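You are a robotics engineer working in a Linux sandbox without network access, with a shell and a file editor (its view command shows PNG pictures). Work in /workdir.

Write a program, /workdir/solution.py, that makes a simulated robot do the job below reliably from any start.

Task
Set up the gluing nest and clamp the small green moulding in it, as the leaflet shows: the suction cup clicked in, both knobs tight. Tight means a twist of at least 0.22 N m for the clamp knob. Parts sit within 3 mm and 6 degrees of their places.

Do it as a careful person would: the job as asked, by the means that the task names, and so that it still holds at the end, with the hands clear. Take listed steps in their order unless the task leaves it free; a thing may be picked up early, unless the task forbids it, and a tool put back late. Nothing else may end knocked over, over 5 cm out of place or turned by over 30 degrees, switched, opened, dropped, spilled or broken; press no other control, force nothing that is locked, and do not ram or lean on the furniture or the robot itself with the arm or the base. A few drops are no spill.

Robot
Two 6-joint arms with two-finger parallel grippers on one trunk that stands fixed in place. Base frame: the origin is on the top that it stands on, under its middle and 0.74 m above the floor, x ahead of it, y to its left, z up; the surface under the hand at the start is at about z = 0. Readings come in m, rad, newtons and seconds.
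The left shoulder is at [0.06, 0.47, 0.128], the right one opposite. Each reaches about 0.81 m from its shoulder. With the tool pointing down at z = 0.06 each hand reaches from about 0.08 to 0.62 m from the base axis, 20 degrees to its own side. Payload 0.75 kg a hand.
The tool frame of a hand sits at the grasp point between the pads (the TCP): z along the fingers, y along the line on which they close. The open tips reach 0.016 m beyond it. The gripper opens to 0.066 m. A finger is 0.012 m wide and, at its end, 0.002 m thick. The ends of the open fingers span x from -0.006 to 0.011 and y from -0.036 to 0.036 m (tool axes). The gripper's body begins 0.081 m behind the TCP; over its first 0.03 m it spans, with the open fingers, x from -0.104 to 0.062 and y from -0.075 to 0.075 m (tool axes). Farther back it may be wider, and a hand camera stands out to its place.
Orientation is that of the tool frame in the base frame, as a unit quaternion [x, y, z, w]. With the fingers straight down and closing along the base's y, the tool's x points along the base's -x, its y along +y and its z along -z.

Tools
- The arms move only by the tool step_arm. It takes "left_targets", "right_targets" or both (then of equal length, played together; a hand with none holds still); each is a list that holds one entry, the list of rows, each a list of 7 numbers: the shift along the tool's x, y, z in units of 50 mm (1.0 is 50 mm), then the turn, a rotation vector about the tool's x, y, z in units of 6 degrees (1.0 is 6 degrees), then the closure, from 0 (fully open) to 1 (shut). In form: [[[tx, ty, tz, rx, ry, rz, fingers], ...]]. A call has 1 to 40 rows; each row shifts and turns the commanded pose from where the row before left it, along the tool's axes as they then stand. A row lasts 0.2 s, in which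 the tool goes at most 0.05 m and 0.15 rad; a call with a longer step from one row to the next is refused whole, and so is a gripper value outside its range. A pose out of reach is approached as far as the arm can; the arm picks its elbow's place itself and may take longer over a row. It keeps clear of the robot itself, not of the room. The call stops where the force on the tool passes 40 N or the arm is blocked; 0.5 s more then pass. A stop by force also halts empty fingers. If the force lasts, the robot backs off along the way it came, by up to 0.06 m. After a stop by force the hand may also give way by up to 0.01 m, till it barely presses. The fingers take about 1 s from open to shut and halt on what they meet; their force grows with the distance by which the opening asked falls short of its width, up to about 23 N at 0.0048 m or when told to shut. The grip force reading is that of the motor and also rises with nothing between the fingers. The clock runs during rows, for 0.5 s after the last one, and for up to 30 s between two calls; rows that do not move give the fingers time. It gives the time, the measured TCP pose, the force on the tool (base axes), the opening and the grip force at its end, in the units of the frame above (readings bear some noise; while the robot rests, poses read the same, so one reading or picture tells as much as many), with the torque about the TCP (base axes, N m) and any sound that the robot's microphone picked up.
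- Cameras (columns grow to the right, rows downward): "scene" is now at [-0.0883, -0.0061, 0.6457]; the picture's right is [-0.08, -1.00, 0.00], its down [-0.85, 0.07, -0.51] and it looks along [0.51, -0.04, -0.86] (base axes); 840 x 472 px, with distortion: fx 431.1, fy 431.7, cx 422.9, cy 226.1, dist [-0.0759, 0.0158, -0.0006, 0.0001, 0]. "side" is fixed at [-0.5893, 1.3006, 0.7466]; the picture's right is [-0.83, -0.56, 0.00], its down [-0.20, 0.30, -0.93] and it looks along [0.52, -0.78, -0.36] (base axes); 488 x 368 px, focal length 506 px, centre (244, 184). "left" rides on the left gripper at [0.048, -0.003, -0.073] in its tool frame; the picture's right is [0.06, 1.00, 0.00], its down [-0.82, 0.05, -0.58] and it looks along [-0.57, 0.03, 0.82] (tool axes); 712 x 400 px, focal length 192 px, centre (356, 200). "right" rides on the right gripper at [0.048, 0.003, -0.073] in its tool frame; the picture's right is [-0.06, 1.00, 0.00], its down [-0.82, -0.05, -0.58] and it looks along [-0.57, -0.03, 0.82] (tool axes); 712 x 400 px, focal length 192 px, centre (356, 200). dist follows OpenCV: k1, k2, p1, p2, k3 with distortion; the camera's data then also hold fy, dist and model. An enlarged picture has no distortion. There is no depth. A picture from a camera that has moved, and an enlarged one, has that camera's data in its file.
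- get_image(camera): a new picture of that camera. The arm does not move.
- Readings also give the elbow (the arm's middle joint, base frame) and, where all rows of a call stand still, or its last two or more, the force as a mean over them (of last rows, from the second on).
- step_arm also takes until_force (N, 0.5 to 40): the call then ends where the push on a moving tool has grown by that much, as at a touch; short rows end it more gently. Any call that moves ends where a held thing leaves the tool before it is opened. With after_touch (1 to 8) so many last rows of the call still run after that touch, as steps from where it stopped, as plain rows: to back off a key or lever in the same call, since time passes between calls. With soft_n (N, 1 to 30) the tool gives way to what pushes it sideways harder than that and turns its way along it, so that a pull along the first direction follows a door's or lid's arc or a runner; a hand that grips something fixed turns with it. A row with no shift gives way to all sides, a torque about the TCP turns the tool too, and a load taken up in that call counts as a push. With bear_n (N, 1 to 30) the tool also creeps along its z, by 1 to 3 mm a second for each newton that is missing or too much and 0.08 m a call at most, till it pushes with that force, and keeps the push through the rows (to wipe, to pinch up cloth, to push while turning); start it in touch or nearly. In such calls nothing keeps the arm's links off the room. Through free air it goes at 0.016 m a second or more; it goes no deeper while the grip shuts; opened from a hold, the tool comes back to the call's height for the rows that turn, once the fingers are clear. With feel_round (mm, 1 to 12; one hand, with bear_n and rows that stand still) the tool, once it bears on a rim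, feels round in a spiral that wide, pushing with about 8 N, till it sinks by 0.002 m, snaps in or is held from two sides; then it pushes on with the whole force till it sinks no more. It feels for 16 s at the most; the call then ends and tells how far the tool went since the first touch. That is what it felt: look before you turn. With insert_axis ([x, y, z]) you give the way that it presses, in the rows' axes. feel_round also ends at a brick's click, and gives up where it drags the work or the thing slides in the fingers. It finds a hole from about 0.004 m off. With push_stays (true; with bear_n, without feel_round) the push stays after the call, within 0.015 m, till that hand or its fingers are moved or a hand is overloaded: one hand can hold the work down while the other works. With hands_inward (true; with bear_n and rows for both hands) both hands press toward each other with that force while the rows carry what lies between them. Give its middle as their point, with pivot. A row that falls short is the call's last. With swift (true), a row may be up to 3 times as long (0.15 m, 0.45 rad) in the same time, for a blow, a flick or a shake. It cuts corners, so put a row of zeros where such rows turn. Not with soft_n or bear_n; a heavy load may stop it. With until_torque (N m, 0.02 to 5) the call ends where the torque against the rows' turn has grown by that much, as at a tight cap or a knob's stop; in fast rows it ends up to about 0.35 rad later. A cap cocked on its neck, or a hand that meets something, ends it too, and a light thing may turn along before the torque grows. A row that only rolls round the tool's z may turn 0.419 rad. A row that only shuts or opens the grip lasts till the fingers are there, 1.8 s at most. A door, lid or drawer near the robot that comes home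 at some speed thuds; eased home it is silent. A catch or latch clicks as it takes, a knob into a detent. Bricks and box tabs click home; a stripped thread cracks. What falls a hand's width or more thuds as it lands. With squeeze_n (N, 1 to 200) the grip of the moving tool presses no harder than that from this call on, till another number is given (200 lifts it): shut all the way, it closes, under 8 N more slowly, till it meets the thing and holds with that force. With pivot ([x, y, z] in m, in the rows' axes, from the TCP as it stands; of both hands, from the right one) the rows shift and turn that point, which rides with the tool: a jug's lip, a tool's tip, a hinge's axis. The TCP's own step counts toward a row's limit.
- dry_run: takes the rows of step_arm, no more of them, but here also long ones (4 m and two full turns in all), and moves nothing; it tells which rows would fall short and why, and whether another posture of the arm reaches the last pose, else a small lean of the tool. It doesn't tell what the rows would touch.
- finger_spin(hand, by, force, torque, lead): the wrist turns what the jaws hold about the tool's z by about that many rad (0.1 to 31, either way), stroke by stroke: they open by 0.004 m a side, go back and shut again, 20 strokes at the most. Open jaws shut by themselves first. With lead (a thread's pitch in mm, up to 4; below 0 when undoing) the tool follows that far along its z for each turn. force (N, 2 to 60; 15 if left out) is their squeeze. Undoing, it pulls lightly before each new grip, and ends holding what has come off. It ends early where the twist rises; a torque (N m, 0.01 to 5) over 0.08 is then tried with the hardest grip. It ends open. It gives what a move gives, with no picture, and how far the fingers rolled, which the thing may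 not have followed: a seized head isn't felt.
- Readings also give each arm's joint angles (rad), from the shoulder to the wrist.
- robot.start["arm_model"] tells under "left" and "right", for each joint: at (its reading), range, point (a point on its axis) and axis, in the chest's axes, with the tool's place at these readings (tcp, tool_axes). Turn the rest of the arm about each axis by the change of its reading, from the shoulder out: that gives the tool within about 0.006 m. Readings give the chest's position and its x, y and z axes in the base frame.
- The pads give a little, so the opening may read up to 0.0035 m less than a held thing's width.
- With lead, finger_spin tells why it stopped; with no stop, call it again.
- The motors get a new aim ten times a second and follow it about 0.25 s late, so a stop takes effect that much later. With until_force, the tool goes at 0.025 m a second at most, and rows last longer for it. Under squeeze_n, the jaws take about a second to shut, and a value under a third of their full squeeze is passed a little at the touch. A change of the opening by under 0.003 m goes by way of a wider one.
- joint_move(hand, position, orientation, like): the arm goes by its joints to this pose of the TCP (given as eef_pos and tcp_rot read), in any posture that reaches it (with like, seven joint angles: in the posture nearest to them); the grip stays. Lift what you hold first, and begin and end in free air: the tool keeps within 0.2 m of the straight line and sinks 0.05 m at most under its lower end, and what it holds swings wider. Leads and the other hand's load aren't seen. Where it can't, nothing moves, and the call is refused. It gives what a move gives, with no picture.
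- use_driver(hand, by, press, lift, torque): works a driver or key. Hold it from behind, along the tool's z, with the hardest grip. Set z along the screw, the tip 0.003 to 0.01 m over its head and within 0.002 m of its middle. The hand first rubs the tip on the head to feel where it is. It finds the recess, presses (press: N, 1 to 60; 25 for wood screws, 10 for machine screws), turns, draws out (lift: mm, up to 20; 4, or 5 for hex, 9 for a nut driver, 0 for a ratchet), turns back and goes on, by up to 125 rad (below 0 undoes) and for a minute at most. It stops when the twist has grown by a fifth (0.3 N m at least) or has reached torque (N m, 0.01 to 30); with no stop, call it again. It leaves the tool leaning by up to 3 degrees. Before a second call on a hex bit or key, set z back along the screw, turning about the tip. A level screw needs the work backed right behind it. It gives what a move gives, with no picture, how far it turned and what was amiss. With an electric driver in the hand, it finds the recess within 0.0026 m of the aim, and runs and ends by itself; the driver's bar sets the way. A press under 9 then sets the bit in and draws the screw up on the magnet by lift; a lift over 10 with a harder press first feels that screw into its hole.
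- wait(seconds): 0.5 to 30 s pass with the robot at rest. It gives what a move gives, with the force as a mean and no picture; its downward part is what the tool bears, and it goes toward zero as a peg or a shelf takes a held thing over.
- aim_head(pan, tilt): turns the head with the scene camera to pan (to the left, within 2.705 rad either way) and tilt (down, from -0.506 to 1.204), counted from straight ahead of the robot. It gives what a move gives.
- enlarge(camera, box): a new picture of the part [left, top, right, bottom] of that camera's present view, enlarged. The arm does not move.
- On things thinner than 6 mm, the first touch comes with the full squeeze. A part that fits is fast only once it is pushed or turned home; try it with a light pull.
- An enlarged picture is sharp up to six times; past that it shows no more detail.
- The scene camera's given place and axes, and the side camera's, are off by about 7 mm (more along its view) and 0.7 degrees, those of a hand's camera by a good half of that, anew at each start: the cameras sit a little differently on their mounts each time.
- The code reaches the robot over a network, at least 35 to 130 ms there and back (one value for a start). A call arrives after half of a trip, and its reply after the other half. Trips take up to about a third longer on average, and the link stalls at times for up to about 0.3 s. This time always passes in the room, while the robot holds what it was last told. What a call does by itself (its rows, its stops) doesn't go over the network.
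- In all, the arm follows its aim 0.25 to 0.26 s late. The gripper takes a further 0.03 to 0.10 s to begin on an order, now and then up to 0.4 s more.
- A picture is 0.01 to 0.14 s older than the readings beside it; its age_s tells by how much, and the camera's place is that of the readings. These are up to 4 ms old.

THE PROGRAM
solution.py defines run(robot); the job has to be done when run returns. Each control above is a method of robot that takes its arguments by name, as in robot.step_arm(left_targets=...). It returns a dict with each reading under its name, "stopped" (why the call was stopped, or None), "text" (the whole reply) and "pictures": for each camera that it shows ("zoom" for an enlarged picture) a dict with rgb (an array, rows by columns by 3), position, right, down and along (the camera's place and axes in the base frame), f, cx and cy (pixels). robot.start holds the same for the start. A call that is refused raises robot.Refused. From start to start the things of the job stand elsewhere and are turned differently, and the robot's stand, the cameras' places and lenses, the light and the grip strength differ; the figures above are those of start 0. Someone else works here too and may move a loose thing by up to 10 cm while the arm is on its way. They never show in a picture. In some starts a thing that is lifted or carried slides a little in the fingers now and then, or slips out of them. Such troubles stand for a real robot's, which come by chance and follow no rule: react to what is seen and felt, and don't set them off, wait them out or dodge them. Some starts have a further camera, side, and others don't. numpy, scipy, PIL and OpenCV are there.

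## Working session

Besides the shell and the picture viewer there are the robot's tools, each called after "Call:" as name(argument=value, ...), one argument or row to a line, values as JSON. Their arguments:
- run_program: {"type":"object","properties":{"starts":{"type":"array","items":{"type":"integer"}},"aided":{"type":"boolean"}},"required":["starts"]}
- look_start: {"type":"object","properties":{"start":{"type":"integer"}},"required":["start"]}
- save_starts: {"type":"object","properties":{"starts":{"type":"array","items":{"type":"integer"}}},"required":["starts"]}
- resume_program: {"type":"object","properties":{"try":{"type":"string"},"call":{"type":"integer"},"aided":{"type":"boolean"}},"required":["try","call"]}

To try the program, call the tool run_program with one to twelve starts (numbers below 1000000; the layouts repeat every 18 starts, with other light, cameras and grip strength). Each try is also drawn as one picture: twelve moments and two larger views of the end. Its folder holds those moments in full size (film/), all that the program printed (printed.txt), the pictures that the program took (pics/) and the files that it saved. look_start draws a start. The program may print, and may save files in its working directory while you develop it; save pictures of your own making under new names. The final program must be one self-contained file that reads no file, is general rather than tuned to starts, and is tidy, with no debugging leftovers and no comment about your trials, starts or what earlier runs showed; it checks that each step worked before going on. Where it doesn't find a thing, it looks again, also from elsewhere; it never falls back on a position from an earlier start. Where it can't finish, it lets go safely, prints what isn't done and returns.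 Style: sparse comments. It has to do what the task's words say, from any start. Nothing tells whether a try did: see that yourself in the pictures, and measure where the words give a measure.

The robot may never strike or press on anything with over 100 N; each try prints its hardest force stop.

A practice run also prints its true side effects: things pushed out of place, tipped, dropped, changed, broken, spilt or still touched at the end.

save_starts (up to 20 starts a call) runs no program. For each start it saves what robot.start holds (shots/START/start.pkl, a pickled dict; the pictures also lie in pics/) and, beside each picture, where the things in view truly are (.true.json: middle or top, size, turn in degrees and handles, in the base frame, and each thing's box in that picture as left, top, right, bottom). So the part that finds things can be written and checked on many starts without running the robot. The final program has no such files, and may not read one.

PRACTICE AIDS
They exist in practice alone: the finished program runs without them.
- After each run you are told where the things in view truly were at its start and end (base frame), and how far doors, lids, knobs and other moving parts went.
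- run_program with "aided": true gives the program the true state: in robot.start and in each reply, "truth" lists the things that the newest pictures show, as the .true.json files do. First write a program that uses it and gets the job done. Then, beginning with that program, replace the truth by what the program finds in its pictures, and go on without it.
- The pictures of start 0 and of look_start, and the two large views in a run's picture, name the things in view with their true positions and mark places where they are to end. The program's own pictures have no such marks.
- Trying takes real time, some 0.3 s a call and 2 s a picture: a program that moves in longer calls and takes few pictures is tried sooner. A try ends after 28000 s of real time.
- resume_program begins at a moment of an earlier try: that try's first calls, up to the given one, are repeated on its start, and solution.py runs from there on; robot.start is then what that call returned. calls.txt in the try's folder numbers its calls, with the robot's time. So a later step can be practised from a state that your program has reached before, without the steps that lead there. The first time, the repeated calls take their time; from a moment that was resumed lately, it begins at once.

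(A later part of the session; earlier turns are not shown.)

```bash
cd /workdir && cat src/a_geom.py src/b_shape.py src/c_vision.py
```

```text
"""Sets up the gluing nest and clamps the moulding in it, in the order of the leaflet."""
import itertools

import cv2
import numpy as np
from scipy.spatial.transform import Rotation

MM = 1e-3
DEG = np.pi / 180
RNG = np.random.default_rng(0)
norm = np.linalg.norm


# Geometry: poses are 4 x 4 matrices, twists are (shift, rotation vector).

def rotv(v):
    a = float(norm(v))
    if a < 1e-12:
        return np.eye(3)
    x, y, z = np.asarray(v) / a
    K = np.array([[0, -z, y], [z, 0, -x], [-y, x, 0]])
    return np.eye(3) + np.sin(a) * K + (1 - np.cos(a)) * K @ K


def rot_x(a):
    c, s = np.cos(a), np.sin(a)
    return np.array([[1, 0, 0], [0, c, -s], [0, s, c]])


def rot_y(a):
    c, s = np.cos(a), np.sin(a)
    return np.array([[c, 0, s], [0, 1, 0], [-s, 0, c]])


def rot_z(a):
    c, s = np.cos(a), np.sin(a)
    return np.array([[c, -s, 0], [s, c, 0], [0, 0, 1]])


def frame(R=None, p=None):
    T = np.eye(4)
    if R is not None:
        T[:3, :3] = R
    if p is not None:
        T[:3, 3] = p
    return T


def inv(T):
    return frame(T[:3, :3].T, -T[:3, :3].T @ T[:3, 3])


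def apply(T, P):
    return np.asarray(P) @ T[:3, :3].T + T[:3, 3]


def shifted(T, d):
    return frame(T[:3, :3], T[:3, 3] + d)


def raised(T, height):
    return shifted(T, [0, 0, height])


def twist(x):
    return frame(rotv(x[3:]), x[:3])


def untwist(T):
    return np.r_[T[:3, 3], Rotation.from_matrix(T[:3, :3]).as_rotvec()]


def adjoint(T):
    R, p = T[:3, :3], T[:3, 3]
    return np.block([[R, np.cross(p, R.T).T], [np.zeros((3, 3)), R]])


def between(A, B, u):
    turn = untwist(inv(A) @ B)[3:]
    return frame(A[:3, :3] @ rotv(turn * u), A[:3, 3] + u * (B[:3, 3] - A[:3, 3]))


def angle(a, b):
    return float(np.arctan2(norm(np.cross(a, b)), np.dot(a, b)))


def spread(mm, deg):
    return np.diag(np.r_[np.broadcast_to(mm, 3) * MM, np.broadcast_to(deg, 3) * DEG] ** 2)


def spread_at(T, about, mm, deg):
    """A spread given along the axes of the frame `about`, as seen from the pose T."""
    A = adjoint(inv(T) @ about)
    return A @ spread(mm, deg) @ A.T


DOWN = np.diag([-1.0, 1.0, -1.0])
UP = np.array([0.0, 0.0, 1.0])


class Shape:
    """Edges and solids of a thing. Sizes are given in mm, with z as its main axis."""

    def __init__(self):
        self.curves, self.flanks, self.rounds, self.hulls, self.bores, self.skin = [], [], [], [], [], []

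    def circle(self, x, y, z, r, n=24):
        a = np.linspace(0, 2 * np.pi, n, endpoint=False) + 0.1 * r
        c, s, o = np.cos(a), np.sin(a), np.zeros(n)
        self.curves.append((np.c_[x + r * c, y + r * s, o + z] * MM, np.c_[-s, c, o]))
        return self

    def line(self, a, b, n):
        a, b = np.array(a, float), np.array(b, float)
        u = (np.arange(n)[:, None] + 0.5) / n
        self.curves.append(((a + u * (b - a)) * MM, np.tile((b - a) / norm(b - a), (n, 1))))
        return self

    def outline(self, poly, z, corner, gap):
        poly = np.array(poly, float)
        for a, b in zip(poly, np.roll(poly, -1, 0)):
            d = (b - a) / norm(b - a) * corner
            self.line((*(a + d), z), (*(b - d), z), max(3, int(norm(b - a) / gap)))
        return self

    def flank(self, x, y, a, b, n):
        """The outline of a cone between the (radius, height) pairs a and b."""
        u = (np.arange(n) + 0.5) / n
        (r0, z0), (r1, z1) = a, b
        sizes = np.c_[np.tile([x, y], (n, 1)), r0 + u * (r1 - r0), z0 + u * (z1 - z0)] * MM
        self.flanks.append(np.c_[sizes, np.full(n, (r1 - r0) / (z1 - z0))])
        return self

    def lathe(self, x, y, profile, gap=6.0):
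        for (r0, z0), (r1, z1) in zip(profile, profile[1:]):
            if z1 > z0:
                self.rounds.append(np.array([x, y, r0, z0, r1, z1]) * MM)
                for u in np.linspace(0, 1, int((z1 - z0) / gap) + 2):
                    r = r0 + u * (r1 - r0)
                    a = np.linspace(0, 2 * np.pi, max(4, int(r * 7 / gap)), endpoint=False)
                    self.skin.append(np.c_[x + r * np.cos(a), y + r * np.sin(a), a * 0 + z0 + u * (z1 - z0)] * MM)
        return self

    def loft(self, low, high, gap=7.0):
        """The convex solid between two polygons in space."""
        low, high = np.array(low, float) * MM, np.array(high, float) * MM
        middle = np.r_[low, high].mean(0)
        faces = [low[:3], high[:3]] + [(a, b, c) for a, b, c in zip(low, np.roll(low, -1, 0), high)]
        normals = np.array([np.cross(b - a, c - a) for a, b, c in faces])
        points = np.array([f[0] for f in faces])
        normals *= (np.sign(((points - middle) * normals).sum(1)) / norm(normals, axis=1))[:, None]
        self.hulls.append((normals, (normals * points).sum(1)))
        for u in np.linspace(0, 1, int(norm(high - low, axis=1).max() / (gap * MM)) + 2):
            ring = low + u * (high - low)
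            for a, b in zip(ring, np.roll(ring, -1, 0)):
                self.skin.append(np.linspace(a, b, int(norm(b - a) / (gap * MM)) + 1, endpoint=False))
        return self

    def prism(self, poly, z0, z1, gap=7.0):
        return self.loft([(*p, z0) for p in poly], [(*p, z1) for p in poly], gap)

    def box(self, x0, x1, y0, y1, z0, z1, gap=7.0):
        return self.prism([(x0, y0), (x1, y0), (x1, y1), (x0, y1)], z0, z1, gap)

    def hole(self, x, y, z0, z1, r, mouth, depth=1.25):
        """A through hole with chamfered mouths."""
        for z, d in ((z0, depth), (z1, -depth)):
            self.circle(x, y, z, mouth, 20).circle(x, y, z + d, r, 16)
        profile = [(mouth, z0 - 1), (mouth, z0), (r, z0 + depth), (r, z1 - depth), (mouth, z1), (mouth, z1 + 1)]
        self.bores.append((x * MM, y * MM, np.array(profile) * MM))
        return self

    def finish(self):
        self.points = np.vstack(self.skin)
        self.rounds = np.reshape(self.rounds, (-1, 6))
        self.middle = (self.points.min(0) + self.points.max(0)) / 2
        self.radius = norm(self.points - self.middle, axis=1).max()
        self.low, self.high = self.points.min(0) - MM, self.points.max(0) + MM
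        return self

    def distance(self, P):
        """A lower bound of the distance from the solids, below zero inside. Holes count as filled."""
        d = np.full(len(P), 1.0)
        if len(self.rounds):
            x, y, r0, z0, r1, z1 = self.rounds.T[:, :, None]
            r = r0 + np.clip((P[:, 2] - z0) / (z1 - z0), 0, 1) * (r1 - r0)
            d = np.maximum(np.hypot(P[:, 0] - x, P[:, 1] - y) - r, np.maximum(z0 - P[:, 2], P[:, 2] - z1)).min(0)
        for normals, offsets in self.hulls:
            d = np.minimum(d, (normals @ P.T - offsets[:, None]).max(0))
        return d

    def hides(self, P, eye, grow=-0.15 * MM):
        """Which of the points P this shape hides from the eye."""
        ray = eye - P
        length = norm(ray, axis=1)
        ray /= length[:, None]
        with np.errstate(divide='ignore', invalid='ignore'):
            a, b = (self.low - grow - P) / ray, (self.high + grow - P) / ray
        enter, leave = np.maximum(np.fmin(a, b).max(1), 0.5 * MM), np.minimum(np.fmax(a, b).min(1), length)
        crossing = np.flatnonzero(leave > enter)
        hidden = np.zeros(len(P), bool)
        if len(crossing):
            t = enter[crossing, None] + (leave - enter)[crossing, None] * np.linspace(0, 1, 36) ** 1.5
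            Q = (P[crossing, None] + t[..., None] * ray[crossing, None]).reshape(-1, 3)
            inside = np.flatnonzero(self.distance(Q) < grow)
            for x, y, profile in self.bores:
                z = Q[inside, 2]
                r = np.interp(z, profile[:, 1], profile[:, 0], 0, 0)
                inside = inside[np.hypot(Q[inside, 0] - x, Q[inside, 1] - y) > r - grow]
            hidden[crossing[inside // t.shape[1]]] = True
        return hidden

    def edges(self, eye):
        """Points and tangents of the edges that may be seen from the eye."""
        P, T = [np.vstack(a) for a in zip(*self.curves)]
        if self.flanks:
            x, y, r, z, k = np.vstack(self.flanks).T
            c = (r - k * (z - eye[2])) / np.maximum(np.hypot(eye[0] - x, eye[1] - y), 1e-6)
            seen = np.abs(c) < 0.97
            for side in (1, -1):
                a = np.arctan2(eye[1] - y, eye[0] - x) + side * np.arccos(np.clip(c, -1, 1))
                P = np.vstack([P, np.c_[x + r * np.cos(a), y + r * np.sin(a), z][seen]])
                T = np.vstack([T, np.c_[k * np.cos(a), k * np.sin(a), np.ones(len(a))][seen]])
        return P, T


def given_pose(picture):
    axes = np.array([picture['right'], picture['down'], picture['along']], float).T
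    return frame(Rotation.from_matrix(axes).as_matrix(), picture['position'])


class View:
    """A picture without distortion, with the pose of its camera."""

    def __init__(self, picture, pose):
        self.pose, self.rgb = pose, np.asarray(picture['rgb'])
        self.f, self.centre = picture['f'], np.array([picture['cx'], picture['cy']]) - 0.5
        self.size = np.array(self.rgb.shape[1::-1])
        self.tones = cv2.GaussianBlur(np.sqrt(self.rgb.astype(np.float32) / 255), (0, 0), 0.7)
        self.levels = None

    def project(self, Q):
        return self.f * Q[..., :2] / np.maximum(Q[..., 2:], 1e-3) + self.centre

    def pixel(self, P):
        return self.project(apply(inv(self.pose), P))

    def ground(self, uv, z):
        ray = np.c_[(np.reshape(uv, (-1, 2)) - self.centre) / self.f, np.ones(np.size(uv) // 2)] @ self.pose[:3, :3].T
        return self.pose[:3, 3] + ray * (z - self.pose[2, 3]) / np.minimum(ray[:, 2:], -1e-3)

    def within(self, uv, border=3):
        return ((uv > border) & (uv < self.size - 1 - border)).all(-1)

    def sample(self, image, uv):
        uv = uv.astype(np.float32)
        return cv2.remap(image, uv[..., 0], uv[..., 1], cv2.INTER_LINEAR, borderMode=cv2.BORDER_REPLICATE)

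    def nearest_edges(self, uv, normals, reach):
        """Offset and strength of the best edge along each normal."""
        k = int(np.ceil(2 * reach.max())) + 3
        d = np.arange(-k, k + 1) * 0.5
        along = normals[:, ::-1] * [1, -1]
        line = uv[:, None] + d[None, :, None] * normals[:, None]
        tones = sum(self.sample(self.tones, line + o * along[:, None]) for o in (-1.5, 0, 1.5))
        g = norm(tones[:, 2:] - tones[:, :-2], axis=2) / 3
        d, a, b, c, r = d[2:-2], g[:, :-2], g[:, 1:-1], g[:, 2:], reach[:, None]
        value = np.where((b >= a) & (b > c) & (np.abs(d) <= r) & (b > 0.012), np.sqrt(b) * np.exp(-(d / r) ** 2), 0)
        i, j = np.arange(len(uv)), value.argmax(1)
        a, b, c, found = a[i, j], b[i, j], c[i, j], value[i, j] > 0
        offset = d[j] + 0.25 * (a - c) / np.minimum(a - 2 * b + c, -1e-9)
        return np.where(found, offset, 0), np.where(found, b, 0)

    def edge_level(self, level):
        """Edge strength in eight directions, at a scale of 2 ** level."""
        if self.levels is None:
            gx, gy = (cv2.Sobel(self.tones, cv2.CV_32F, a, 1 - a, scale=0.125) for a in (1, 0))
            a, b = (cv2.GaussianBlur(t.sum(2), (0, 0), 0.8) for t in (gx * gx - gy * gy, 2 * gx * gy))
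            power = np.hypot(a, b) + 1e-12
            m = np.maximum(np.sqrt(power) - 2 * np.sqrt(np.median(power[::3, ::3])), 0)
            turns = np.arange(8, dtype=np.float32) * np.float32(np.pi / 4)
            maps = [m / (m + 0.02) * np.maximum((a * np.cos(t) + b * np.sin(t)) / power, 0) ** 2 for t in turns]
            self.levels = []
            for _ in range(6):
                S = np.array([cv2.GaussianBlur(e, (0, 0), 0.8) for e in maps])
                self.levels.append(S - 0.6 * S.mean(0))
                maps = [cv2.dilate(e, np.ones((3, 3)))[::2, ::2] for e in maps]
        return self.levels[level]

    def visible(self, shape, T, blockers=()):
        """Seen edge points of a shape at the pose T: points, pixels, normals, pixel Jacobians, depths."""
        C = inv(self.pose) @ T
        eye = inv(C)[:3, 3]
        P, tangents = shape.edges(eye)
        Q = apply(C, P)
        seen = np.flatnonzero((Q[:, 2] > 0.02) & self.within(self.project(Q)))
        seen = seen[~shape.hides(P[seen], eye)]
        for other, pose in blockers:
            rel = inv(pose) @ T
            seen = seen[~other.hides(apply(rel, P[seen]), apply(rel, eye), getattr(other, 'halo', -0.15 * MM))]
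        P, Q = P[seen], Q[seen]
        uv = self.project(Q)
        t = self.project(Q + 1e-4 * tangents[seen] @ C[:3, :3].T) - uv
        t /= norm(t, axis=1)[:, None] + 1e-12
        D = np.zeros((len(P), 2, 3))
        D[:, 0, 0] = D[:, 1, 1] = 1
        D[:, :, 2] = -Q[:, :2] / Q[:, 2:]
        D = (D * (self.f / Q[:, 2])[:, None, None]) @ C[:3, :3]
        return P, uv, t[:, ::-1] * [1, -1], np.concatenate([D, np.cross(P[:, None], D)], 2), Q[:, 2]


class Fit:
    """A fitted pose, what the pictures alone tell of it, and the share and count of edge points found."""

    def __init__(self, pose, info, share, count):
        self.pose, self.info, self.share, self.count = pose, info, share, count


def search(view, shape, T, cov, blockers=(), tries=4000):
    """Coarse-to-fine random search for the pose near T that lays the most edges on the picture's."""
    P, _, normals, J, _ = view.visible(shape, T, blockers)
    if len(P) < 12:
        return T, 0.0
    some = RNG.permutation(len(P))[:160]
    P, normals, J = P[some].astype(np.float32), normals[some], J[some]
    bins = np.round(np.arctan2(normals[:, 1], normals[:, 0]) / (np.pi / 8)).astype(int) % 8
    W, A = np.linalg.inv(cov), np.einsum('nia,nib->ab', J, J) / len(P)
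    C = inv(view.pose) @ T
    top = next((k for k in range(1, 5) if np.linalg.det(cov @ (W + A / 4.0 ** k)) < (tries / 4) ** 2), 5)
    X = RNG.standard_normal((tries, 6)) @ np.linalg.cholesky(cov).T * 1.2
    X[0] = 0
    for level in np.repeat(np.arange(top, -1, -1), 2):
        S = view.edge_level(level)
        R = (C[:3, :3] @ Rotation.from_rotvec(X[:, 3:]).as_matrix()).astype(np.float32)
        Q = P @ R.transpose(0, 2, 1) + apply(C, X[:, :3]).astype(np.float32)[:, None]
        q = np.rint(view.project(Q) / 2.0 ** level).astype(int)
        u, v = np.clip(q[..., 0], 0, S.shape[2] - 1), np.clip(q[..., 1], 0, S.shape[1] - 1)
        score = (S[bins, v, u] * ((u == q[..., 0]) & (v == q[..., 1]))).mean(1) - 0.002 * ((X @ W) * X).sum(1)
        X = X[np.argsort(-score)[:40]]
        step = np.linalg.cholesky(np.linalg.inv(W + A / (0.55 * 2.0 ** level) ** 2))
        X = np.vstack([X, np.repeat(X, 20, 0) + RNG.standard_normal((20 * len(X), 6)) @ step.T])
    return T @ twist(X[0]), score.max()


def refine(views, shape, T, cov, prior, blockers=()):
    W = np.linalg.inv(cov)
    for reach in (1.2, 0.8, 0.6, 0.5, 0.5):
        H, g, found, total = np.zeros((6, 6)), -W @ untwist(inv(prior) @ T), 0, 0
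        for view in views:
            P, uv, normals, J, depth = view.visible(shape, T, blockers)
            if len(P) < 4:
                continue
            per_mm = view.f / depth * MM
            r = reach * np.maximum(per_mm, 2.5)
            offset, strength = view.nearest_edges(uv, normals, np.maximum(r, 1.3))
            J = np.einsum('ni,nia->na', normals, J)
            w = np.minimum(strength / 0.05, 1) / (1 + (offset / (0.4 * r)) ** 2) / (0.36 + (0.15 * per_mm) ** 2)
            H += J.T @ (J * w[:, None])
            g += J.T @ (w * offset)
            found += ((strength > 0.018) & (np.abs(offset) < np.maximum(0.8, 0.3 * per_mm))).sum()
            total += len(P)
        T = T @ twist(np.linalg.solve(H + W, g))
    return Fit(T, H, found / max(total, 1), found)


def locate(views, shape, T, cov, blockers=(), rounds=1):
    fits = (refine(views, shape, search(views[0], shape, T, cov, blockers)[0], cov, T, blockers) for _ in range(rounds))
    return max(fits, key=lambda fit: fit.share * np.sqrt(fit.count))
```

```bash
cd /workdir && cat src/d_models.py src/e_arm.py
```

```text
# The things, measured in mm. A part's origin is the middle of its lower end.

PLATE_TOP = 20 * MM


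def plate_shape():
    s = Shape().box(-85, 85, -135, 135, -20, -0.1, 40).outline([(-85, -135), (85, -135), (85, 135), (-85, 135)], 0, 5, 5)
    s.outline([(-66, 12.2), (-66, -12.2), (-80.2, 0)], 0.2, 1, 2.5)
    for sx, sy in itertools.product((1, -1), (1, -1)):
        s.circle(42 * sx, 45 * sy, 0, 9.5, 30).hole(42 * sx, 45 * sy, -30, 0, 6.25, 7.25, 1.5)
        s.circle(72 * sx, 122 * sy, 1, 6.5).circle(11 * sx, 48 * sy, 12, 1.8, 10)
        s.lathe(11 * sx, 48 * sy, [(3, 0), (3, 10.8), (1.8, 12)]).flank(11 * sx, 48 * sy, (2.9, 2), (2.9, 8), 3)
    for side in (1, -1):
        s.lathe(0, 90 * side, [(3.9, 0), (3.9, 64.5), (3, 65.7)]).circle(0, 90 * side, 65.7, 3, 16)
        s.lathe(0, 115 * side, [(3, 0), (3, 48.2), (1.8, 49.4)]).circle(0, 115 * side, 49.4, 1.8, 12)
        s.flank(0, 90 * side, (3.87, 5), (3.87, 62), 20).flank(0, 115 * side, (3, 5), (3, 44), 14)
    return s.circle(0, 0, 0, 8.5, 30).hole(0, 0, -30, 0, 5.2, 6.2, 1.5).finish()


def turned_shape(profile, rims, flanks):
    s = Shape().lathe(0, 0, profile)
    for r, z in rims:
        s.circle(0, 0, z, r, 30 if r > 6 else 16)
    for a, b, n in flanks:
        s.flank(0, 0, a, b, n)
    return s


def pin_shape():
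    profile = [(4.2, 0), (6, 1.8), (6, 15), (12, 15), (12, 18), (7.15, 18), (7.15, 47.2), (4.15, 47.2), (4.15, 53.3), (1.2, 57.3)]
    rims = [(4.2, 0), (12, 15), (12, 18), (7.15, 18), (7.15, 47.2), (4.15, 47.2), (1.2, 57.3)]
    flanks = [((6, 2), (6, 14), 6), ((7.15, 19), (7.15, 46), 16), ((4.15, 48), (4.15, 53), 4), ((4.15, 53.3), (1.2, 57.3), 4)]
    return turned_shape(profile, rims, flanks).finish()


def cup_shape():
    profile = [(2.9, 0), (4.9, 2), (4.9, 12.2), (8.8, 12.2), (8.8, 26.6), (12.5, 31), (8.8, 35.3), (14, 42.4), (14, 43.5)]
    rims = [(2.9, 0), (8.8, 12.2), (8.8, 26.6), (12.5, 31), (14, 43.5)]
    flanks = [((4.9, 3), (4.9, 11.5), 6), ((8.8, 13), (8.8, 25.6), 8)]
    return turned_shape(profile, rims, flanks + [(a, b, 4) for a, b in zip(profile[4:7], profile[5:8])]).finish()


def spacer_shape():
    s = turned_shape([(10, 0), (10, 35)], [(9.85, 0.15), (9.85, 34.85)], [((10, 1), (10, 34), 17)])
    return s.hole(0, 0, 0, 35, 4.45, 5.7).finish()


def washer_shape():
    profile = [(11.5, 0), (12, 0.5), (12, 4.5), (11.5, 5)]
    return turned_shape(profile, profile, []).hole(0, 0, 0, 5, 4.35, 5.1, 0.85).finish()


def block_shape():
    poly = [(-20, -8), (20, -8), (20, 8), (-20, 8)]
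    s = Shape().prism([(-20, -6.5), (-18.5, -8), (18.5, -8), (20, -6.5), (20, 6.5), (18.5, 8), (-18.5, 8), (-20, 6.5)], 0, 32)
    s.outline(poly, 0, 2, 2.5).outline(poly, 32, 2, 2.5)
    for x, y in poly:
        s.flank(x - 2.5 * np.sign(x), y - 2.5 * np.sign(y), (2.5, 2), (2.5, 30), 10)
    return s.hole(-11, 0, 0, 32, 3.3, 4.6).hole(11, 0, 0, 32, 3.3, 4.6).finish()


def strap_shape():
    poly = [(-34, -11), (20, -11), (43, -5), (43, 5), (20, 11), (-34, 11)]
    s = Shape().prism(poly, 0, 12).outline(poly, 0, 2, 2.7).outline(poly, 12, 2, 2.7)
    return s.hole(0, 0, 0, 12, 4.45, 5.65).hole(-25, 0, 0, 12, 3.5, 4.75).finish()


def moulding_shape():
    poly = [(-56, -60), (56, -60), (56, 36), (84, 36), (84, 60), (-56, 60)]
    s = Shape().box(-56, 56, -60, 60, 0, 3).box(55, 84, 36, 60, 0, 3).outline(poly, 3, 5, 4).outline(poly, 0, 5, 8)
    for x, y in ((-42, 45), (-42, -45), (42, -45)):
        s.hole(x, y, 0, 3, 5.05, 5.1, 0.05)
    s.lathe(0, 0, [(9, 1), (9, 21)]).flank(0, 0, (9, 5), (9, 19), 8)
    return s.circle(0, 0, 21, 8.6, 30).circle(0, 0, 21, 4.8).finish()


def knob_shape():
    s = Shape().lathe(0, 0, [(9, 0), (9, 9), (15.6, 9), (15.6, 23.5)]).circle(0, 0, 23.5, 4.3).circle(0, 0, 23.5, 15.4, 30)
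    a = np.arange(49) * np.pi / 24
    star = np.c_[np.cos(a), np.sin(a)] * (16.9 + 1.1 * np.cos(12 * a))[:, None]
    for p, q in zip(star, star[1:]):
        s.line((*p, 22.9), (*q, 22.9), 1).line((*p, 9), (*q, 9), 1)
    for p in star[:48:4]:
        s.line((*p, 10), (*p, 22), 4)
        s.skin.append(np.array([(*p, 9), (*p, 16), (*p, 22.9)]) * MM)
    return s.flank(0, 0, (9, 1), (9, 8), 4).circle(0, 0, 0, 9).circle(0, 0, 0, 4.3).finish()


def stand_shape(depth, width, height, screw):
    poly = [(-depth, -width), (depth, -width), (depth, width), (-depth, width)]
    s = Shape().prism(poly, 0, height, 20).outline(poly, height, 3, 4).outline(poly, 0, 3, 8)
    for x, y in poly:
        s.circle(x - screw * np.sign(x), y - screw * np.sign(y), height + 0.5, 3.3, 12)
    return s


def rack_shape():
    s = stand_shape(24, 107, 20, 9)
    for y in (-73, -23, 27, 77):
        s.circle(0, y, 20, 6.8, 16)
    return s.finish()


def holder_shape():
    s = stand_shape(20, 52, 12, 8)
    for y in (-25, 25):
        s.lathe(0, y, [(7, 12), (7, 24), (3.5, 24), (3.5, 28)]).circle(0, y, 28, 2.7, 12)
    return s.finish()


def leaflet_shape():
    """The leaning card, with the origin in the middle of its foot; the room behind it counts as taken."""
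    s = Shape().loft([(0, -210, 0), (200, -210, 0), (200, 210, 0), (0, 210, 0)],
                     [(135, -210, 265), (200, -210, 265), (200, 210, 265), (135, 210, 265)], 60)
    s.line((0, -205, 1), (0, 205, 1), 60)
    for y in (-210, 210):
        s.line((2, y, 4), (70, y, 137), 30)
    return s.finish()


def finger_shape(side):
    """A finger in the tool frame, with the jaws shut."""
    sections = [(-2.2, 7.8, 0, 1.8, 16), (-22, 18.5, 5.6, 28, -40), (-30, 29, 7, 30, -55), (-24, 22, 7, 32, -81)]
    rings = [[(a, side * c, z), (b, side * c, z), (b, side * d, z), (a, side * d, z)] for a, b, c, d, z in sections]
    s = Shape().loft(rings[0], rings[1], 5).loft(rings[1], rings[2], 10).loft(rings[2], rings[3], 12)
    s.halo = 0.7 * MM
    return s.finish()


def palm_shape():
    s = Shape().box(-38, 32, -75, 75, -115, -81, 12).box(-38, 32, -26, 26, -215, -115, 20).box(41, 63, -13, 13, -94, -72, 10)
    mount = [(-60, -108), (-96, -92), (-107, -120), (-77, -142), (-38, -137)]
    s.loft([(x, -23, z) for x, z in mount], [(x, 23, z) for x, z in mount], 12)
    s.halo = 2 * MM
    return s.finish()


def fingertip_edges(opening):
    s = Shape()
    for side in (1, -1):
        y = opening / MM / 2
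        s.line((-1.2, side * y, 16), (6.8, side * y, 16), 8)
        for corner, slope, length in (((7.8, y + 1.8), (0.19, 0.47), 30), ((-2.2, y), (-0.355, 0.1), 45)):
            a, d = np.array([corner[0], side * corner[1], 16]), np.array([slope[0], side * slope[1], -1])
            s.line(a + d, a + d * length, 20)
    return s.box(0, 1, 0, 1, -90, -89).finish()


PLATE, RACK, HOLDER, LEAFLET, PALM = plate_shape(), rack_shape(), holder_shape(), leaflet_shape(), palm_shape()
FINGERS = {side: finger_shape(side) for side in (1, -1)}
POST = Shape().lathe(0, 0, [(60, 0), (60, 40), (30, 40), (30, 600)], 25).finish()
ARM_BASE = Shape().lathe(0, 0, [(108, 0), (108, 25), (75, 25), (75, 130)], 25).finish()
PINCH = np.array([2.8, 0, 13]) * MM
FULL_OPENING = 66 * MM


# The arms. "Read" joints are the motors'; true poses come from them through the fitted errors.

UPPER_ARM, FOREARM, HAND, CRANK = 0.30585, 0.30, 0.1997, 0.1959
JOINT_LOW = np.array([-2.6, -1.7, 0.5, -1.9, 0.3, -2.95])
JOINT_HIGH = np.array([2.6, 1.15, 2.95, 1.9, 2.12, 2.95])
ERROR_SIZES = np.r_[np.array([12, 12, 5]) * MM, np.array([0.5, 0.5, 1.2]) * DEG,
                    np.array([0.6, 0.4, 0.3, 2.7, 1.5, 3.5]) * DEG, np.array([3, 3, 4]) * MM, np.full(3, 0.25 * DEG)]
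REVERSAL_COSTS = np.array([0.15, 1.5, 0.6, 0.15, 0.2, 0.05])


class Trouble(Exception):
    """A step went wrong; it may be tried again."""


class Arm:
    def __init__(self, robot, name):
        self.robot, self.name, self.side = robot, name, 1 if name == 'left' else -1
        self.shoulder = np.array([0.06, 0.47 * self.side, 0.128])
        self.signs = np.array([-self.side, 1, 1, -self.side, 1, -self.side])
        self.errors, self.cov = np.zeros(18), np.diag(ERROR_SIZES ** 2)
        self.sightings, self.tip_fit = [], None
        self.bias, self.slack = np.zeros(6), np.zeros(6)
        self.take(robot.start)
        self.command, self.closure = self.q.copy(), 0.0
        self.lens = inv(self.forward(self.q)) @ given_pose(robot.start['pictures'][name])

    def links(self, q):
        turn = rot_z(q[0])
        elbow = self.shoulder + turn @ rot_y(q[1] + CRANK)[:, 2] * UPPER_ARM
        fore = turn @ rot_y(q[1] + q[2])
        return elbow, elbow + fore[:, 2] * FOREARM, fore @ rot_z(q[3]) @ rot_y(q[4]) @ rot_z(q[5])

    def forward(self, q):
        _, wrist, R = self.links(q)
        return frame(R, wrist + R[:, 2] * HAND)

    def inverse(self, T):
        w = T[:3, 3] - T[:3, 2] * HAND - self.shoulder
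        bend = np.arccos(np.clip((w @ w - UPPER_ARM ** 2 - FOREARM ** 2) / (2 * UPPER_ARM * FOREARM), -1, 1))
        waist = np.arctan2(w[1], w[0])
        lean = np.arctan2(np.hypot(w[0], w[1]), w[2]) - np.arctan2(FOREARM * np.sin(bend), UPPER_ARM + FOREARM * np.cos(bend))
        M = (rot_z(waist) @ rot_y(lean + bend)).T @ T[:3, :3]
        return np.array([waist, lean - CRANK, bend + CRANK, np.arctan2(M[1, 2], M[0, 2]),
                         np.arccos(np.clip(M[2, 2], -1, 1)), np.arctan2(M[2, 1], -M[2, 0])])

    def true_pose(self, q, errors=None):
        e = self.errors if errors is None else errors
        return shifted(twist(e[:6]) @ shifted(self.forward(q + e[6:12]), -self.shoulder), self.shoulder)

    def joints_for(self, T):
        e = self.errors
        return self.inverse(shifted(inv(twist(e[:6])) @ shifted(T, -self.shoulder), self.shoulder)) - e[6:12]

    def camera_pose(self, q, errors=None):
        e = self.errors if errors is None else errors
        return self.true_pose(q, e) @ self.lens @ twist(e[12:])

    @staticmethod
    def allows(q):
        return bool(((q > JOINT_LOW) & (q < JOINT_HIGH)).all())

    @property
    def pose(self):
        return self.true_pose(self.q)

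    def take(self, reply):
        q = np.array(reply[self.name + '_joint angles'])[[0, 1, 3, 4, 5, 6]] * self.signs
        p = self.forward(q)[:3, 3]
        J = np.array([self.forward(q + d)[:3, 3] - p for d in np.eye(6) * 1e-5]).T / 1e-5
        self.q = q + J.T @ np.linalg.solve(J @ J.T + 0.05 * np.eye(3), np.array(reply[self.name + '_eef_pos']) - p)
        self.width = reply[self.name + '_width']
        self.force = np.array(reply[self.name + '_contact_force'])

    def blockers(self, pose=None):
        pose = self.pose if pose is None else pose
        return [(FINGERS[side], pose @ frame(p=[0, side * self.width / 2, 0])) for side in (1, -1)]

    # Calibration

    def look(self, centre=None, radius=None):
        """A picture from the hand's camera, enlarged round a point if one is given."""
        camera, picture = self.camera_pose(self.q), self.robot.start['pictures'][self.name]
        if centre is None:
            return View(self.robot.get_image(camera=self.name)['pictures'][self.name], camera)
        x, y, z = apply(inv(camera), centre)
        z = max(z, 0.04)
        uv = picture['f'] * np.array([x, y]) / z + [picture['cx'], picture['cy']]
        box = zoom_box(uv, picture['f'] * radius * norm([x, y, z]) / z ** 2, picture)
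        return View(self.robot.enlarge(camera=self.name, box=box)['pictures']['zoom'], camera)

    def camera_spread(self, T):
        """How unsure the pose T is as seen from the hand's camera."""
        seen = inv(self.camera_pose(self.q)) @ T
        J = np.array([untwist(inv(seen) @ inv(self.camera_pose(self.q, self.errors + d)) @ T) for d in np.eye(18) * 1e-5]).T / 1e-5
        return J @ self.cov @ J.T

    def learn_fingertips(self):
        view = self.look(apply(self.pose, [0, 0, 0.004]), 0.03)
        fit = locate([view], fingertip_edges(self.width), self.pose, spread(4, 0.4), rounds=2)
        if fit.share > 0.6:
            self.tip_fit = inv(view.pose) @ fit.pose, weights(fit.info, 0.3, 0.3)
        return fit.share > 0.6

    def learn_plate(self, plate, blockers):
        view = self.look()
        cov = self.camera_spread(plate) + spread(0.7, 0.15)
        fit = locate([view], PLATE, plate, cov, blockers + self.blockers(), rounds=1 if len(self.sightings) > 3 else 3)
        if fit.share < 0.55 or fit.count < 100:
            return None
        self.sightings.append((self.q.copy(), inv(view.pose) @ fit.pose, weights(fit.info, 0.25, 0.06)))
        self.fit_errors(plate)
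        view.pose = self.camera_pose(self.q)
        return view

    def fit_errors(self, plate):
        def misfits(e):
            rows = [W @ untwist(inv(seen) @ inv(self.camera_pose(q, e)) @ plate) for q, seen, W in self.sightings]
            if self.tip_fit:
                rows.append(self.tip_fit[1] @ untwist(inv(self.tip_fit[0]) @ inv(self.lens @ twist(e[12:]))))
            return np.array(rows)

        for k in range(3 if len(self.sightings) < 7 else 1):
            r = misfits(self.errors)
            J = np.array([(misfits(self.errors + d) - r).ravel() for d in np.eye(18) * 1e-6]).T / 1e-6
            trust = np.repeat(1 / (1 + (r ** 2).sum(1) / 25), 6) if k or len(self.sightings) >= 7 else np.ones(r.size)
            self.cov = np.linalg.inv(J.T @ (J * trust[:, None]) + np.diag(ERROR_SIZES ** -2))
            self.errors = self.errors - self.cov @ (J.T @ (r.ravel() * trust) + self.errors / ERROR_SIZES ** 2)

    # Motion

    def send(self, commands, rest=0, **options):
        """Runs through commanded joint angles, a row each or more, and returns the last reply."""
        rows, last = [], self.forward(self.command)
        for goal in map(self.forward, commands):
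            step, start = untwist(inv(last) @ goal), last
            n = int(max(norm(step[:3]) / 0.049, norm(step[3:]) / 0.148)) + 1
            for k in range(1, n + 1):
                T = between(start, goal, k / n)
                row = untwist(inv(last) @ T) / np.repeat([0.05, 6 * DEG], 3)
                rows.append([*map(float, row), self.closure])
                last = T
        rows += [[0.0] * 6 + [self.closure]] * rest
        self.command = np.array(commands[-1]) if len(commands) else self.command
        for part in np.array_split(np.array(rows), (len(rows) + 39) // 40):
            reply = self.robot.step_arm(**{self.name + '_targets': [part.tolist()]}, **options)
            self.take(reply)
            if reply['stopped']:
                self.command, self.slack = self.q.copy(), np.zeros(6)
                break
        return reply

    def lead(self, q, slack):
        """How far each joint's aim must lie beyond it against sag and friction, by the way it moves."""
        load = UPPER_ARM * np.sin(q[1] + CRANK) + 0.6 * FOREARM * np.sin(q[1] + q[2])
        sag = np.array([0, -73 * load, -3.5, 0, 0, 0])
        friction = np.array([2.5, 9 + 27 * max(load, 0), 6, 2, 3.5, 2.2])
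        return self.bias + (sag + slack * friction) * 1e-3

    def run(self, path, rest=0, free=True):
        """Follows read joint angles."""
        start, slack, aim, commands = self.q.copy(), self.slack, self.command, []
        at, moved = start, np.zeros(6, bool)
        for q in path:
            moves = np.abs(q - at) > 0.5e-3
            slack, before = np.where(moves, np.sign(q - at), slack), slack
            if not commands and (slack != before)[1:3].any():
                commands += [np.where(moves, at + self.lead(at, 0.9 * slack + 0.1 * before), aim)] * 2
            at, moved = np.where(moves, q, at), moved | moves
            aim = np.where(moves, at + self.lead(at, slack), aim)
            commands.append(aim)
        reply = self.send(commands, rest)
        if reply['stopped']:
            raise Trouble('the %s arm was stopped: %s' % (self.name, reply['stopped']))
        note('run', self.name, start=start, at=at, q=self.q, slack=slack, old=self.slack, play=self.bias, cmd=self.command, free=free, n=len(commands))  #dev
        self.slack = slack
        if free:
            self.bias = np.clip(self.bias + 0.6 * moved * (at - self.q), -0.02, 0.02)
        return reply

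    def spared(self, T, point):
        """Joint angles that bring the point nearly to T without turning joints back for a trifle."""
        q = self.joints_for(T)
        step = q - self.q
        reversing = np.flatnonzero((step * self.slack < 0) & (np.abs(step) < 0.012))
        at = T @ frame(p=point)
        J = np.array([untwist(shifted(self.true_pose(q + d) @ frame(p=point), -at[:3, 3]) @ frame(at[:3, :3].T))
                      for d in np.eye(6) * 1e-5]).T / 1e-5 / np.array([0.7 * MM] * 2 + [2 * MM] + [0.7 * DEG] * 3)[:, None]
        best = np.inf, q
        for held in itertools.chain(*(itertools.combinations(reversing, n) for n in range(len(reversing) + 1))):
            change, free = -step, ~np.isin(range(6), held)
            change[free] = np.linalg.lstsq(J[:, free], -J[:, ~free] @ change[~free], rcond=None)[0]
            cost = norm(J @ change) ** 2 + REVERSAL_COSTS @ ((step + change) * self.slack < -0.5e-3)
            if cost < best[0]:
                best = cost, q + change
        return best[1]

    def glide(self, T, step=12 * MM, point=PINCH, rest=1, free=True):
        """Moves along a straight line."""
        start = self.pose
        d = untwist(inv(start) @ T)
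        n = int(max(norm(d[:3]) / step, norm(d[3:]) / (8 * step))) + 1
        path = np.array([self.joints_for(between(start, T, k / n)) for k in range(1, n + 1)])
        if ((path < JOINT_LOW - 0.07) | (path > JOINT_HIGH + 0.07)).any():
            raise Trouble('out of the %s arm\'s reach' % self.name)
        end = self.spared(T, point)
        path += np.outer(np.arange(1, n + 1) / n, end - path[-1])
        path[:, np.abs(end - self.q) < 0.5e-3] = self.q[np.abs(end - self.q) < 0.5e-3]
        return self.run(path, rest, free)

    def miss(self, T, point=PINCH):
        """Sideways and upward error of a point that rides with the tool."""
        d = apply(self.pose, point) - apply(T, point)
        return norm(d[:2]), d[2]

    def sink(self, T, point=PINCH, side=0.8 * MM):
        """Comes down to just over T in ever shorter steps, which keep the joints' friction on one side."""
        for _ in range(8):
            off, height = self.miss(T, point)
            say('      sink', off * 1e3, height * 1e3)  #dev
            if off < side and -2 * MM < height < 2 * MM:
                break
            side += 0.08 * MM
            if height > 2 * MM:
                self.glide(raised(T, height * 0.3 if height > 5 * MM else 0), 5 * MM, point)
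            else:
                self.glide(raised(T, height - 0.7 * MM if height > -1 * MM else 0.002), 5 * MM, point)

    def jaws(self, opening, rest=2, **options):
        self.closure = float(np.clip(1 - opening / FULL_OPENING, 0, 1))
        self.send([], rest, **options)

    def jump(self, T):
        """Goes to a pose by the robot's own joint move."""
        q = self.joints_for(T)
        read = self.forward(q)
        like = np.insert(q * self.signs, 2, 0).tolist()
        self.take(self.robot.joint_move(hand=self.name, position=read[:3, 3].tolist(), like=like,
                                        orientation=Rotation.from_matrix(read[:3, :3]).as_quat().tolist()))
        self.command, self.slack = q, np.zeros(6)


def weights(info, mm, deg):
    """The root of an information matrix, with a floor under the errors."""
    return np.linalg.cholesky(np.linalg.inv(np.linalg.inv(info + np.eye(6)) + spread(mm, deg))).T


def zoom_box(uv, radius, picture):
    height, width = picture['rgb'].shape[:2]
    half = np.clip(radius, height / 12, height / 2) * np.array([width / height, 1])
    centre = np.clip(uv, half, [width, height] - half)
    return [int(round(c)) for c in (*(centre - half), *(centre + half))]
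```

```bash
cd /workdir && cat src/f_parts.py src/g_plan.py
```

```text
class Kind:
    """A sort of part: its shape, the turns that map it on itself, how it can rest and where it can be gripped."""

    def __init__(self, name, shape, grips, entry, is_round=True, flips=(), lying=()):
        self.name, self.shape, self.is_round, self.entry = name, shape, is_round, entry * MM
        self.height = shape.points[:, 2].max()
        self.centre = np.array([0, 0, self.height / 2])
        self.twins = [np.eye(4)] + [frame(R, self.centre - R @ self.centre) for R in flips]
        self.rests = [frame(R, [0, 0, -(shape.points @ R[2]).min()]) for R in (np.eye(3), *lying)]
        self.grasps = []
        for point, turn, width, cost in grips:
            for roll, tilt in itertools.product([0] if is_round else [0, np.pi], np.arange(-170, 181, 10) * DEG):
                R = rot_z(turn * DEG + roll) @ DOWN @ rot_y(tilt)
                grasp = Grasp(frame(R, np.array(point) * MM - R @ PINCH), width * MM, cost)
                if min(gap(f, T, shape, np.eye(4)) for f, T in fingers_at(grasp.pose, grasp.width)) > -0.9 * MM:
                    self.grasps.append(grasp)

    def variants(self, T):
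        """All poses that put the part where T does."""
        turns = np.arange(0, 360, 15) * DEG if self.is_round else [0]
        if self.is_round and abs(T[2, 2]) < 0.95:
            level = np.arctan2(T[2, 1], T[2, 0])
            turns = [level + k * np.pi + d * DEG for k in (0, 1) for d in (0, -12, 12)]
        return [T @ frame(rot_z(a)) @ twin for a in turns for twin in self.twins]

    def nearest(self, T, like):
        """The pose that puts the part where T does and is turned the most as `like` is."""
        poses = [T @ twin for twin in self.twins]
        if self.is_round:
            turns = [P[:3, :3].T @ like[:3, :3] for P in poses]
            poses = [P @ frame(rot_z(np.arctan2(R[1, 0] - R[0, 1], R[0, 0] + R[1, 1]))) for P, R in zip(poses, turns)]
        return max(poses, key=lambda P: np.trace(P[:3, :3].T @ like[:3, :3]))

    def apart(self, A, B):
        """Distance and angle between two poses of the part."""
        A = self.nearest(A, B)
        return norm(apply(A, self.centre) - apply(B, self.centre)), norm(untwist(inv(A) @ B)[3:])


class Grasp:
    def __init__(self, pose, width, cost):
        self.pose, self.width, self.cost = pose, width, cost


class Part:
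    def __init__(self, kind, pose):
        self.kind, self.pose, self.seat = kind, pose, None

    @property
    def centre(self):
        return apply(self.pose, self.kind.centre)

    @property
    def body(self):
        return self.kind.shape, self.pose


def fingers_at(T, opening):
    return [(FINGERS[side], T @ frame(p=[0, side * opening / 2, 0])) for side in (1, -1)]


def gap(a, A, b, B, reach=0.03):
    """The room between the shapes a and b at the poses A and B, up to `reach`."""
    if norm(apply(A, a.middle) - apply(B, b.middle)) > a.radius + b.radius + reach:
        return reach
    rel, least = inv(B) @ A, reach
    for points, solid in ((apply(rel, a.points), b), (apply(inv(rel), b.points), a)):
        points = points[((points > solid.low - reach) & (points < solid.high + reach)).all(1)]
        if len(points):
            least = min(least, solid.distance(points).min())
    return least


HALF_TURNS = rot_x(np.pi), rot_y(np.pi), rot_z(np.pi)
CUP = Kind('suction cup', cup_shape(), [((0, 0, 31), 0, 26, 0)], 0, lying=[rot_y(80.2 * DEG), rot_y(np.pi)])
BLOCK = Kind('rest block', block_shape(), [((0, 0, 20), 0, 16, 0), ((0, 0, 20), 90, 40, 0.2)], 12, False, HALF_TURNS,
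             [rot_x(np.pi / 2), rot_y(np.pi / 2)])
PIN = Kind('nest pin', pin_shape(), [((0, 0, 32), 0, 14.3, 0), ((0, 0, 40), 0, 14.3, 0.3)], 0, lying=[rot_y(99.4 * DEG)])
MOULDING = Kind('moulding', moulding_shape(), [((0, 0, 11), a, 18, 0) for a in range(0, 180, 15)], 42.5, False)
SPACER = Kind('spacer', spacer_shape(), [((0, 0, 23), 0, 20, 0)], 65.7, True, HALF_TURNS[1:2], [rot_y(np.pi / 2)])
STRAP = Kind('strap', strap_shape(), [((3, 0, 6), 0, 22, 0)], 65.7, False, HALF_TURNS[:1], [rot_x(np.pi / 2)])
WASHER = Kind('washer', washer_shape(), [((0, 0, 3), 0, 24, 0)], 65.7, True, HALF_TURNS[1:2])
KNOB = Kind('knob', knob_shape(), [((-2.8, 0, 14), 0, 35, 0)], 65.7, lying=[rot_y(np.pi), rot_y(np.pi / 2)])


def seat(x, y, z, turn=0):
    return frame(rot_z(turn * DEG), np.array([x, y, z]) * MM)


# The leaflet's steps: a kind and its seats on the plate.
STEPS = [(CUP, [seat(0, 0, -12)]),
         (BLOCK, [seat(0, 48, 0), seat(0, -48, 0)]),
         (PIN, [seat(42, -45, -15), seat(-42, -45, -15), seat(-42, 45, -15)]),
         (MOULDING, [seat(0, 0, 32)]),
         (SPACER, [seat(0, 90, 0), seat(0, -90, 0)]),
         (STRAP, [seat(0, 90, 35, -90), seat(0, -90, 35, 90)]),
         (WASHER, [seat(0, 90, 47), seat(0, -90, 47)]),
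         (KNOB, [seat(0, 90, 52), seat(0, -90, 52)])]


FOREARM_SHAPE = Shape().lathe(0, 0, [(38, -30), (38, 330)], 25).finish()


class Room:
    """What stands where, and ways through it."""

    def __init__(self, plate):
        self.plate, self.parts = plate, []
        floor = raised(plate, -PLATE_TOP)
        self.rack, self.holder = floor @ seat(140, 268, 0), floor @ seat(140, -220, 0)
        self.leaflet = floor @ seat(185, 0, 0)

    def fixtures(self):
        bases = [(ARM_BASE, seat(60, y, 0)) for y in (470, -470)]
        return [(PLATE, self.plate), (RACK, self.rack), (HOLDER, self.holder), (LEAFLET, self.leaflet), (POST, seat(-20, 0, 0))] + bases

    def bodies(self, without=None):
        return self.fixtures() + [part.body for part in self.parts if part is not without]

    def blockers(self, without=None):
        return [part.body for part in self.parts if part is not without]

    def clearance(self, bodies, without=None, reach=0.03):
        others = self.bodies(without)
        centres = np.array([apply(T, shape.middle) for shape, T in others])
        radii = np.array([shape.radius for shape, _ in others])
        least = reach
        for shape, T in bodies:
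            for k in np.flatnonzero(norm(centres - apply(T, shape.middle), axis=1) < radii + shape.radius + least):
                least = min(least, gap(shape, T, *others[k], max(least, 0)))
        return least

    def arm_clearance(self, arm, q, reach=0.03):
        elbow, wrist, _ = arm.links(q)
        axis = (wrist - elbow) / FOREARM
        fore = frame(rotv(np.cross(UP, axis) * angle(UP, axis) / norm(axis[:2])), elbow)
        palm = arm.true_pose(q)
        return min(self.clearance([(PALM, palm), (FOREARM_SHAPE, fore)], reach=reach), lowest(PALM, palm))

    def pose_cost(self, arm, T, rise):
        """How awkward it is for the arm to go down to T from `rise` above it, the room aside."""
        if T[2, 2] > -0.42 or abs(T[2, 1]) > 0.25:
            return np.inf
        cost = (np.arccos(-T[2, 2]) / (32 * DEG)) ** 2 + 8 * abs(T[2, 1])
        for pose in (T, raised(T, rise)):
            q = arm.joints_for(pose)
            if not arm.allows(q):
                return np.inf
            cost += (np.maximum(0.3 - np.minimum(q - JOINT_LOW, JOINT_HIGH - q), 0) ** 2).sum() * 6 + 0.01 * q[5] ** 2
        return cost

    def room_cost(self, arm, T, width, part):
        """The cost of the hand's tightness at T, and how far the jaws may open there."""
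        palm = self.arm_clearance(arm, arm.joints_for(T), 0.02)
        floor = min(lowest(*finger) for finger in fingers_at(T, width))
        if palm < 0.006 or floor < -0.5 * MM:
            return np.inf, None
        best = np.inf, None
        for spare, cost in ((0.016, 0), (0.009, 0.4)):
            opening = min(width + spare, FULL_OPENING)
            free = min(self.clearance(fingers_at(T, w), part, 0.008) for w in (opening, width))
            if free > 0.3 * MM:
                best = min(best, (cost + 1.5 * (1 - free / 0.008) ** 2 + 1.5 * (1 - palm / 0.02) ** 2, opening))
            if best[0] < 0.4:
                break
        return best

    def best_pose(self, arm, part, grasp, poses, rise, limit):
        best = limit, None, None
        for cost, k in sorted((self.pose_cost(arm, P @ grasp.pose, rise), k) for k, P in enumerate(poses)):
            if cost >= best[0] - 0.02:
                break
            extra, opening = self.room_cost(arm, poses[k] @ grasp.pose, grasp.width, part)
            if cost + extra < best[0]:
                best = cost + extra, poses[k], opening
        return best

    def plan(self, arms, part, start, goal, rise, limit=14.0, fits=None):
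        """The best way to take the part at `start` and set it down at `goal` in one grasp."""
        kind, best = part.kind, None
        starts, goals = kind.variants(start), kind.variants(goal)
        options = []
        for arm, grasp in itertools.product(arms, kind.grasps):
            if fits is None or fits(grasp):
                take = min(self.pose_cost(arm, P @ grasp.pose, TAKE_RISE) for P in starts)
                give = min(self.pose_cost(arm, P @ grasp.pose, rise) for P in goals) if take < limit else np.inf
                options.append((grasp.cost + take + give, give, len(options), arm, grasp))
        for bound, give, _, arm, grasp in sorted(options):
            if bound >= limit - 0.02:
                break
            take, taken, opening = self.best_pose(arm, part, grasp, starts, TAKE_RISE, limit - give - grasp.cost)
            if taken is not None:
                give, given, release = self.best_pose(arm, part, grasp, goals, rise, limit - take - grasp.cost)
                if given is not None:
                    limit = grasp.cost + take + give
                    best = Plan(limit, arm, grasp, taken, opening, given, release)
        return best

    def route(self, arm, goal, held=None):
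        """Joint angles along a free way to the pose `goal`: up, across, if need be drawn in, and down."""
        ends = arm.q, arm.joints_for(goal)
        if not arm.allows(ends[1]):
            raise Trouble('out of the %s arm\'s reach' % arm.name)
        part, in_hand = held or (None, None)

        def room_at(q):
            T = arm.true_pose(q)
            bodies = fingers_at(T, max(arm.width, (1 - arm.closure) * FULL_OPENING))
            bodies += [(part.kind.shape, T @ in_hand)] if part else []
            return min(self.clearance(bodies, part, 0.02), self.arm_clearance(arm, q, 0.02), *(lowest(*b) for b in bodies))

        def lifted(q, height, radius):
            T = arm.true_pose(q)
            T = raised(T, max(height - T[2, 3], 0))
            out = T[:3, 3] - T[:3, 2] * HAND - arm.shoulder
            span = norm(out[:2])
            most = min(radius, np.sqrt(max(0.585 ** 2 - out[2] ** 2, 0.01)))
            return arm.joints_for(shifted(T, np.r_[out[:2], 0] / span * min(most - span, 0)))

        floor = [min(room_at(q), 0.018) - MM for q in ends]
        for height, radius in itertools.chain([(0, 1)], itertools.product((0.09, 0.13, 0.17, 0.22, 0.3), (1, 0.45, 0.33))):
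            corners = [ends[0], lifted(ends[0], height, 1), lifted(ends[0], height, radius),
                       lifted(ends[1], height, radius), lifted(ends[1], height, 1), ends[1]]
            corners[1:-1] = [np.clip(q, JOINT_LOW, JOINT_HIGH) for q in corners[1:-1]]
            path, free = [], True
            for k, (a, b) in enumerate(zip(corners, corners[1:])):
                step = untwist(inv(arm.forward(a)) @ arm.forward(b))
                size = max(norm(step[:3]) / 0.035, norm(step[3:]) / 0.13, np.abs(b - a).max() / 0.15)
                if size > 0.05:
                    leg = list(np.linspace(a, b, int(size) + 2)[1:])
                    needed = {0: floor[0], 4: floor[1]}.get(k, 0.017 if height else min(floor))
                    free = free and all(room_at(q) >= needed for q in leg)
                    path += leg + leg[-1:] * (k < 4)
            if free and (height or norm(goal[:3, 3] - arm.pose[:3, 3]) < 0.04 or min(floor) > 0.0165):
                return path + [ends[1]]
        raise Trouble('no free way for the %s arm' % arm.name)


class Plan:
    def __init__(self, cost, arm, grasp, start, opening, goal, release):
        self.cost, self.arm, self.grasp = cost, arm, grasp
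        self.start, self.opening, self.goal, self.release = start, opening, goal, release


TAKE_RISE = 0.05


def lowest(shape, T):
    return (shape.points @ T[2, :3]).min() + T[2, 3]
```

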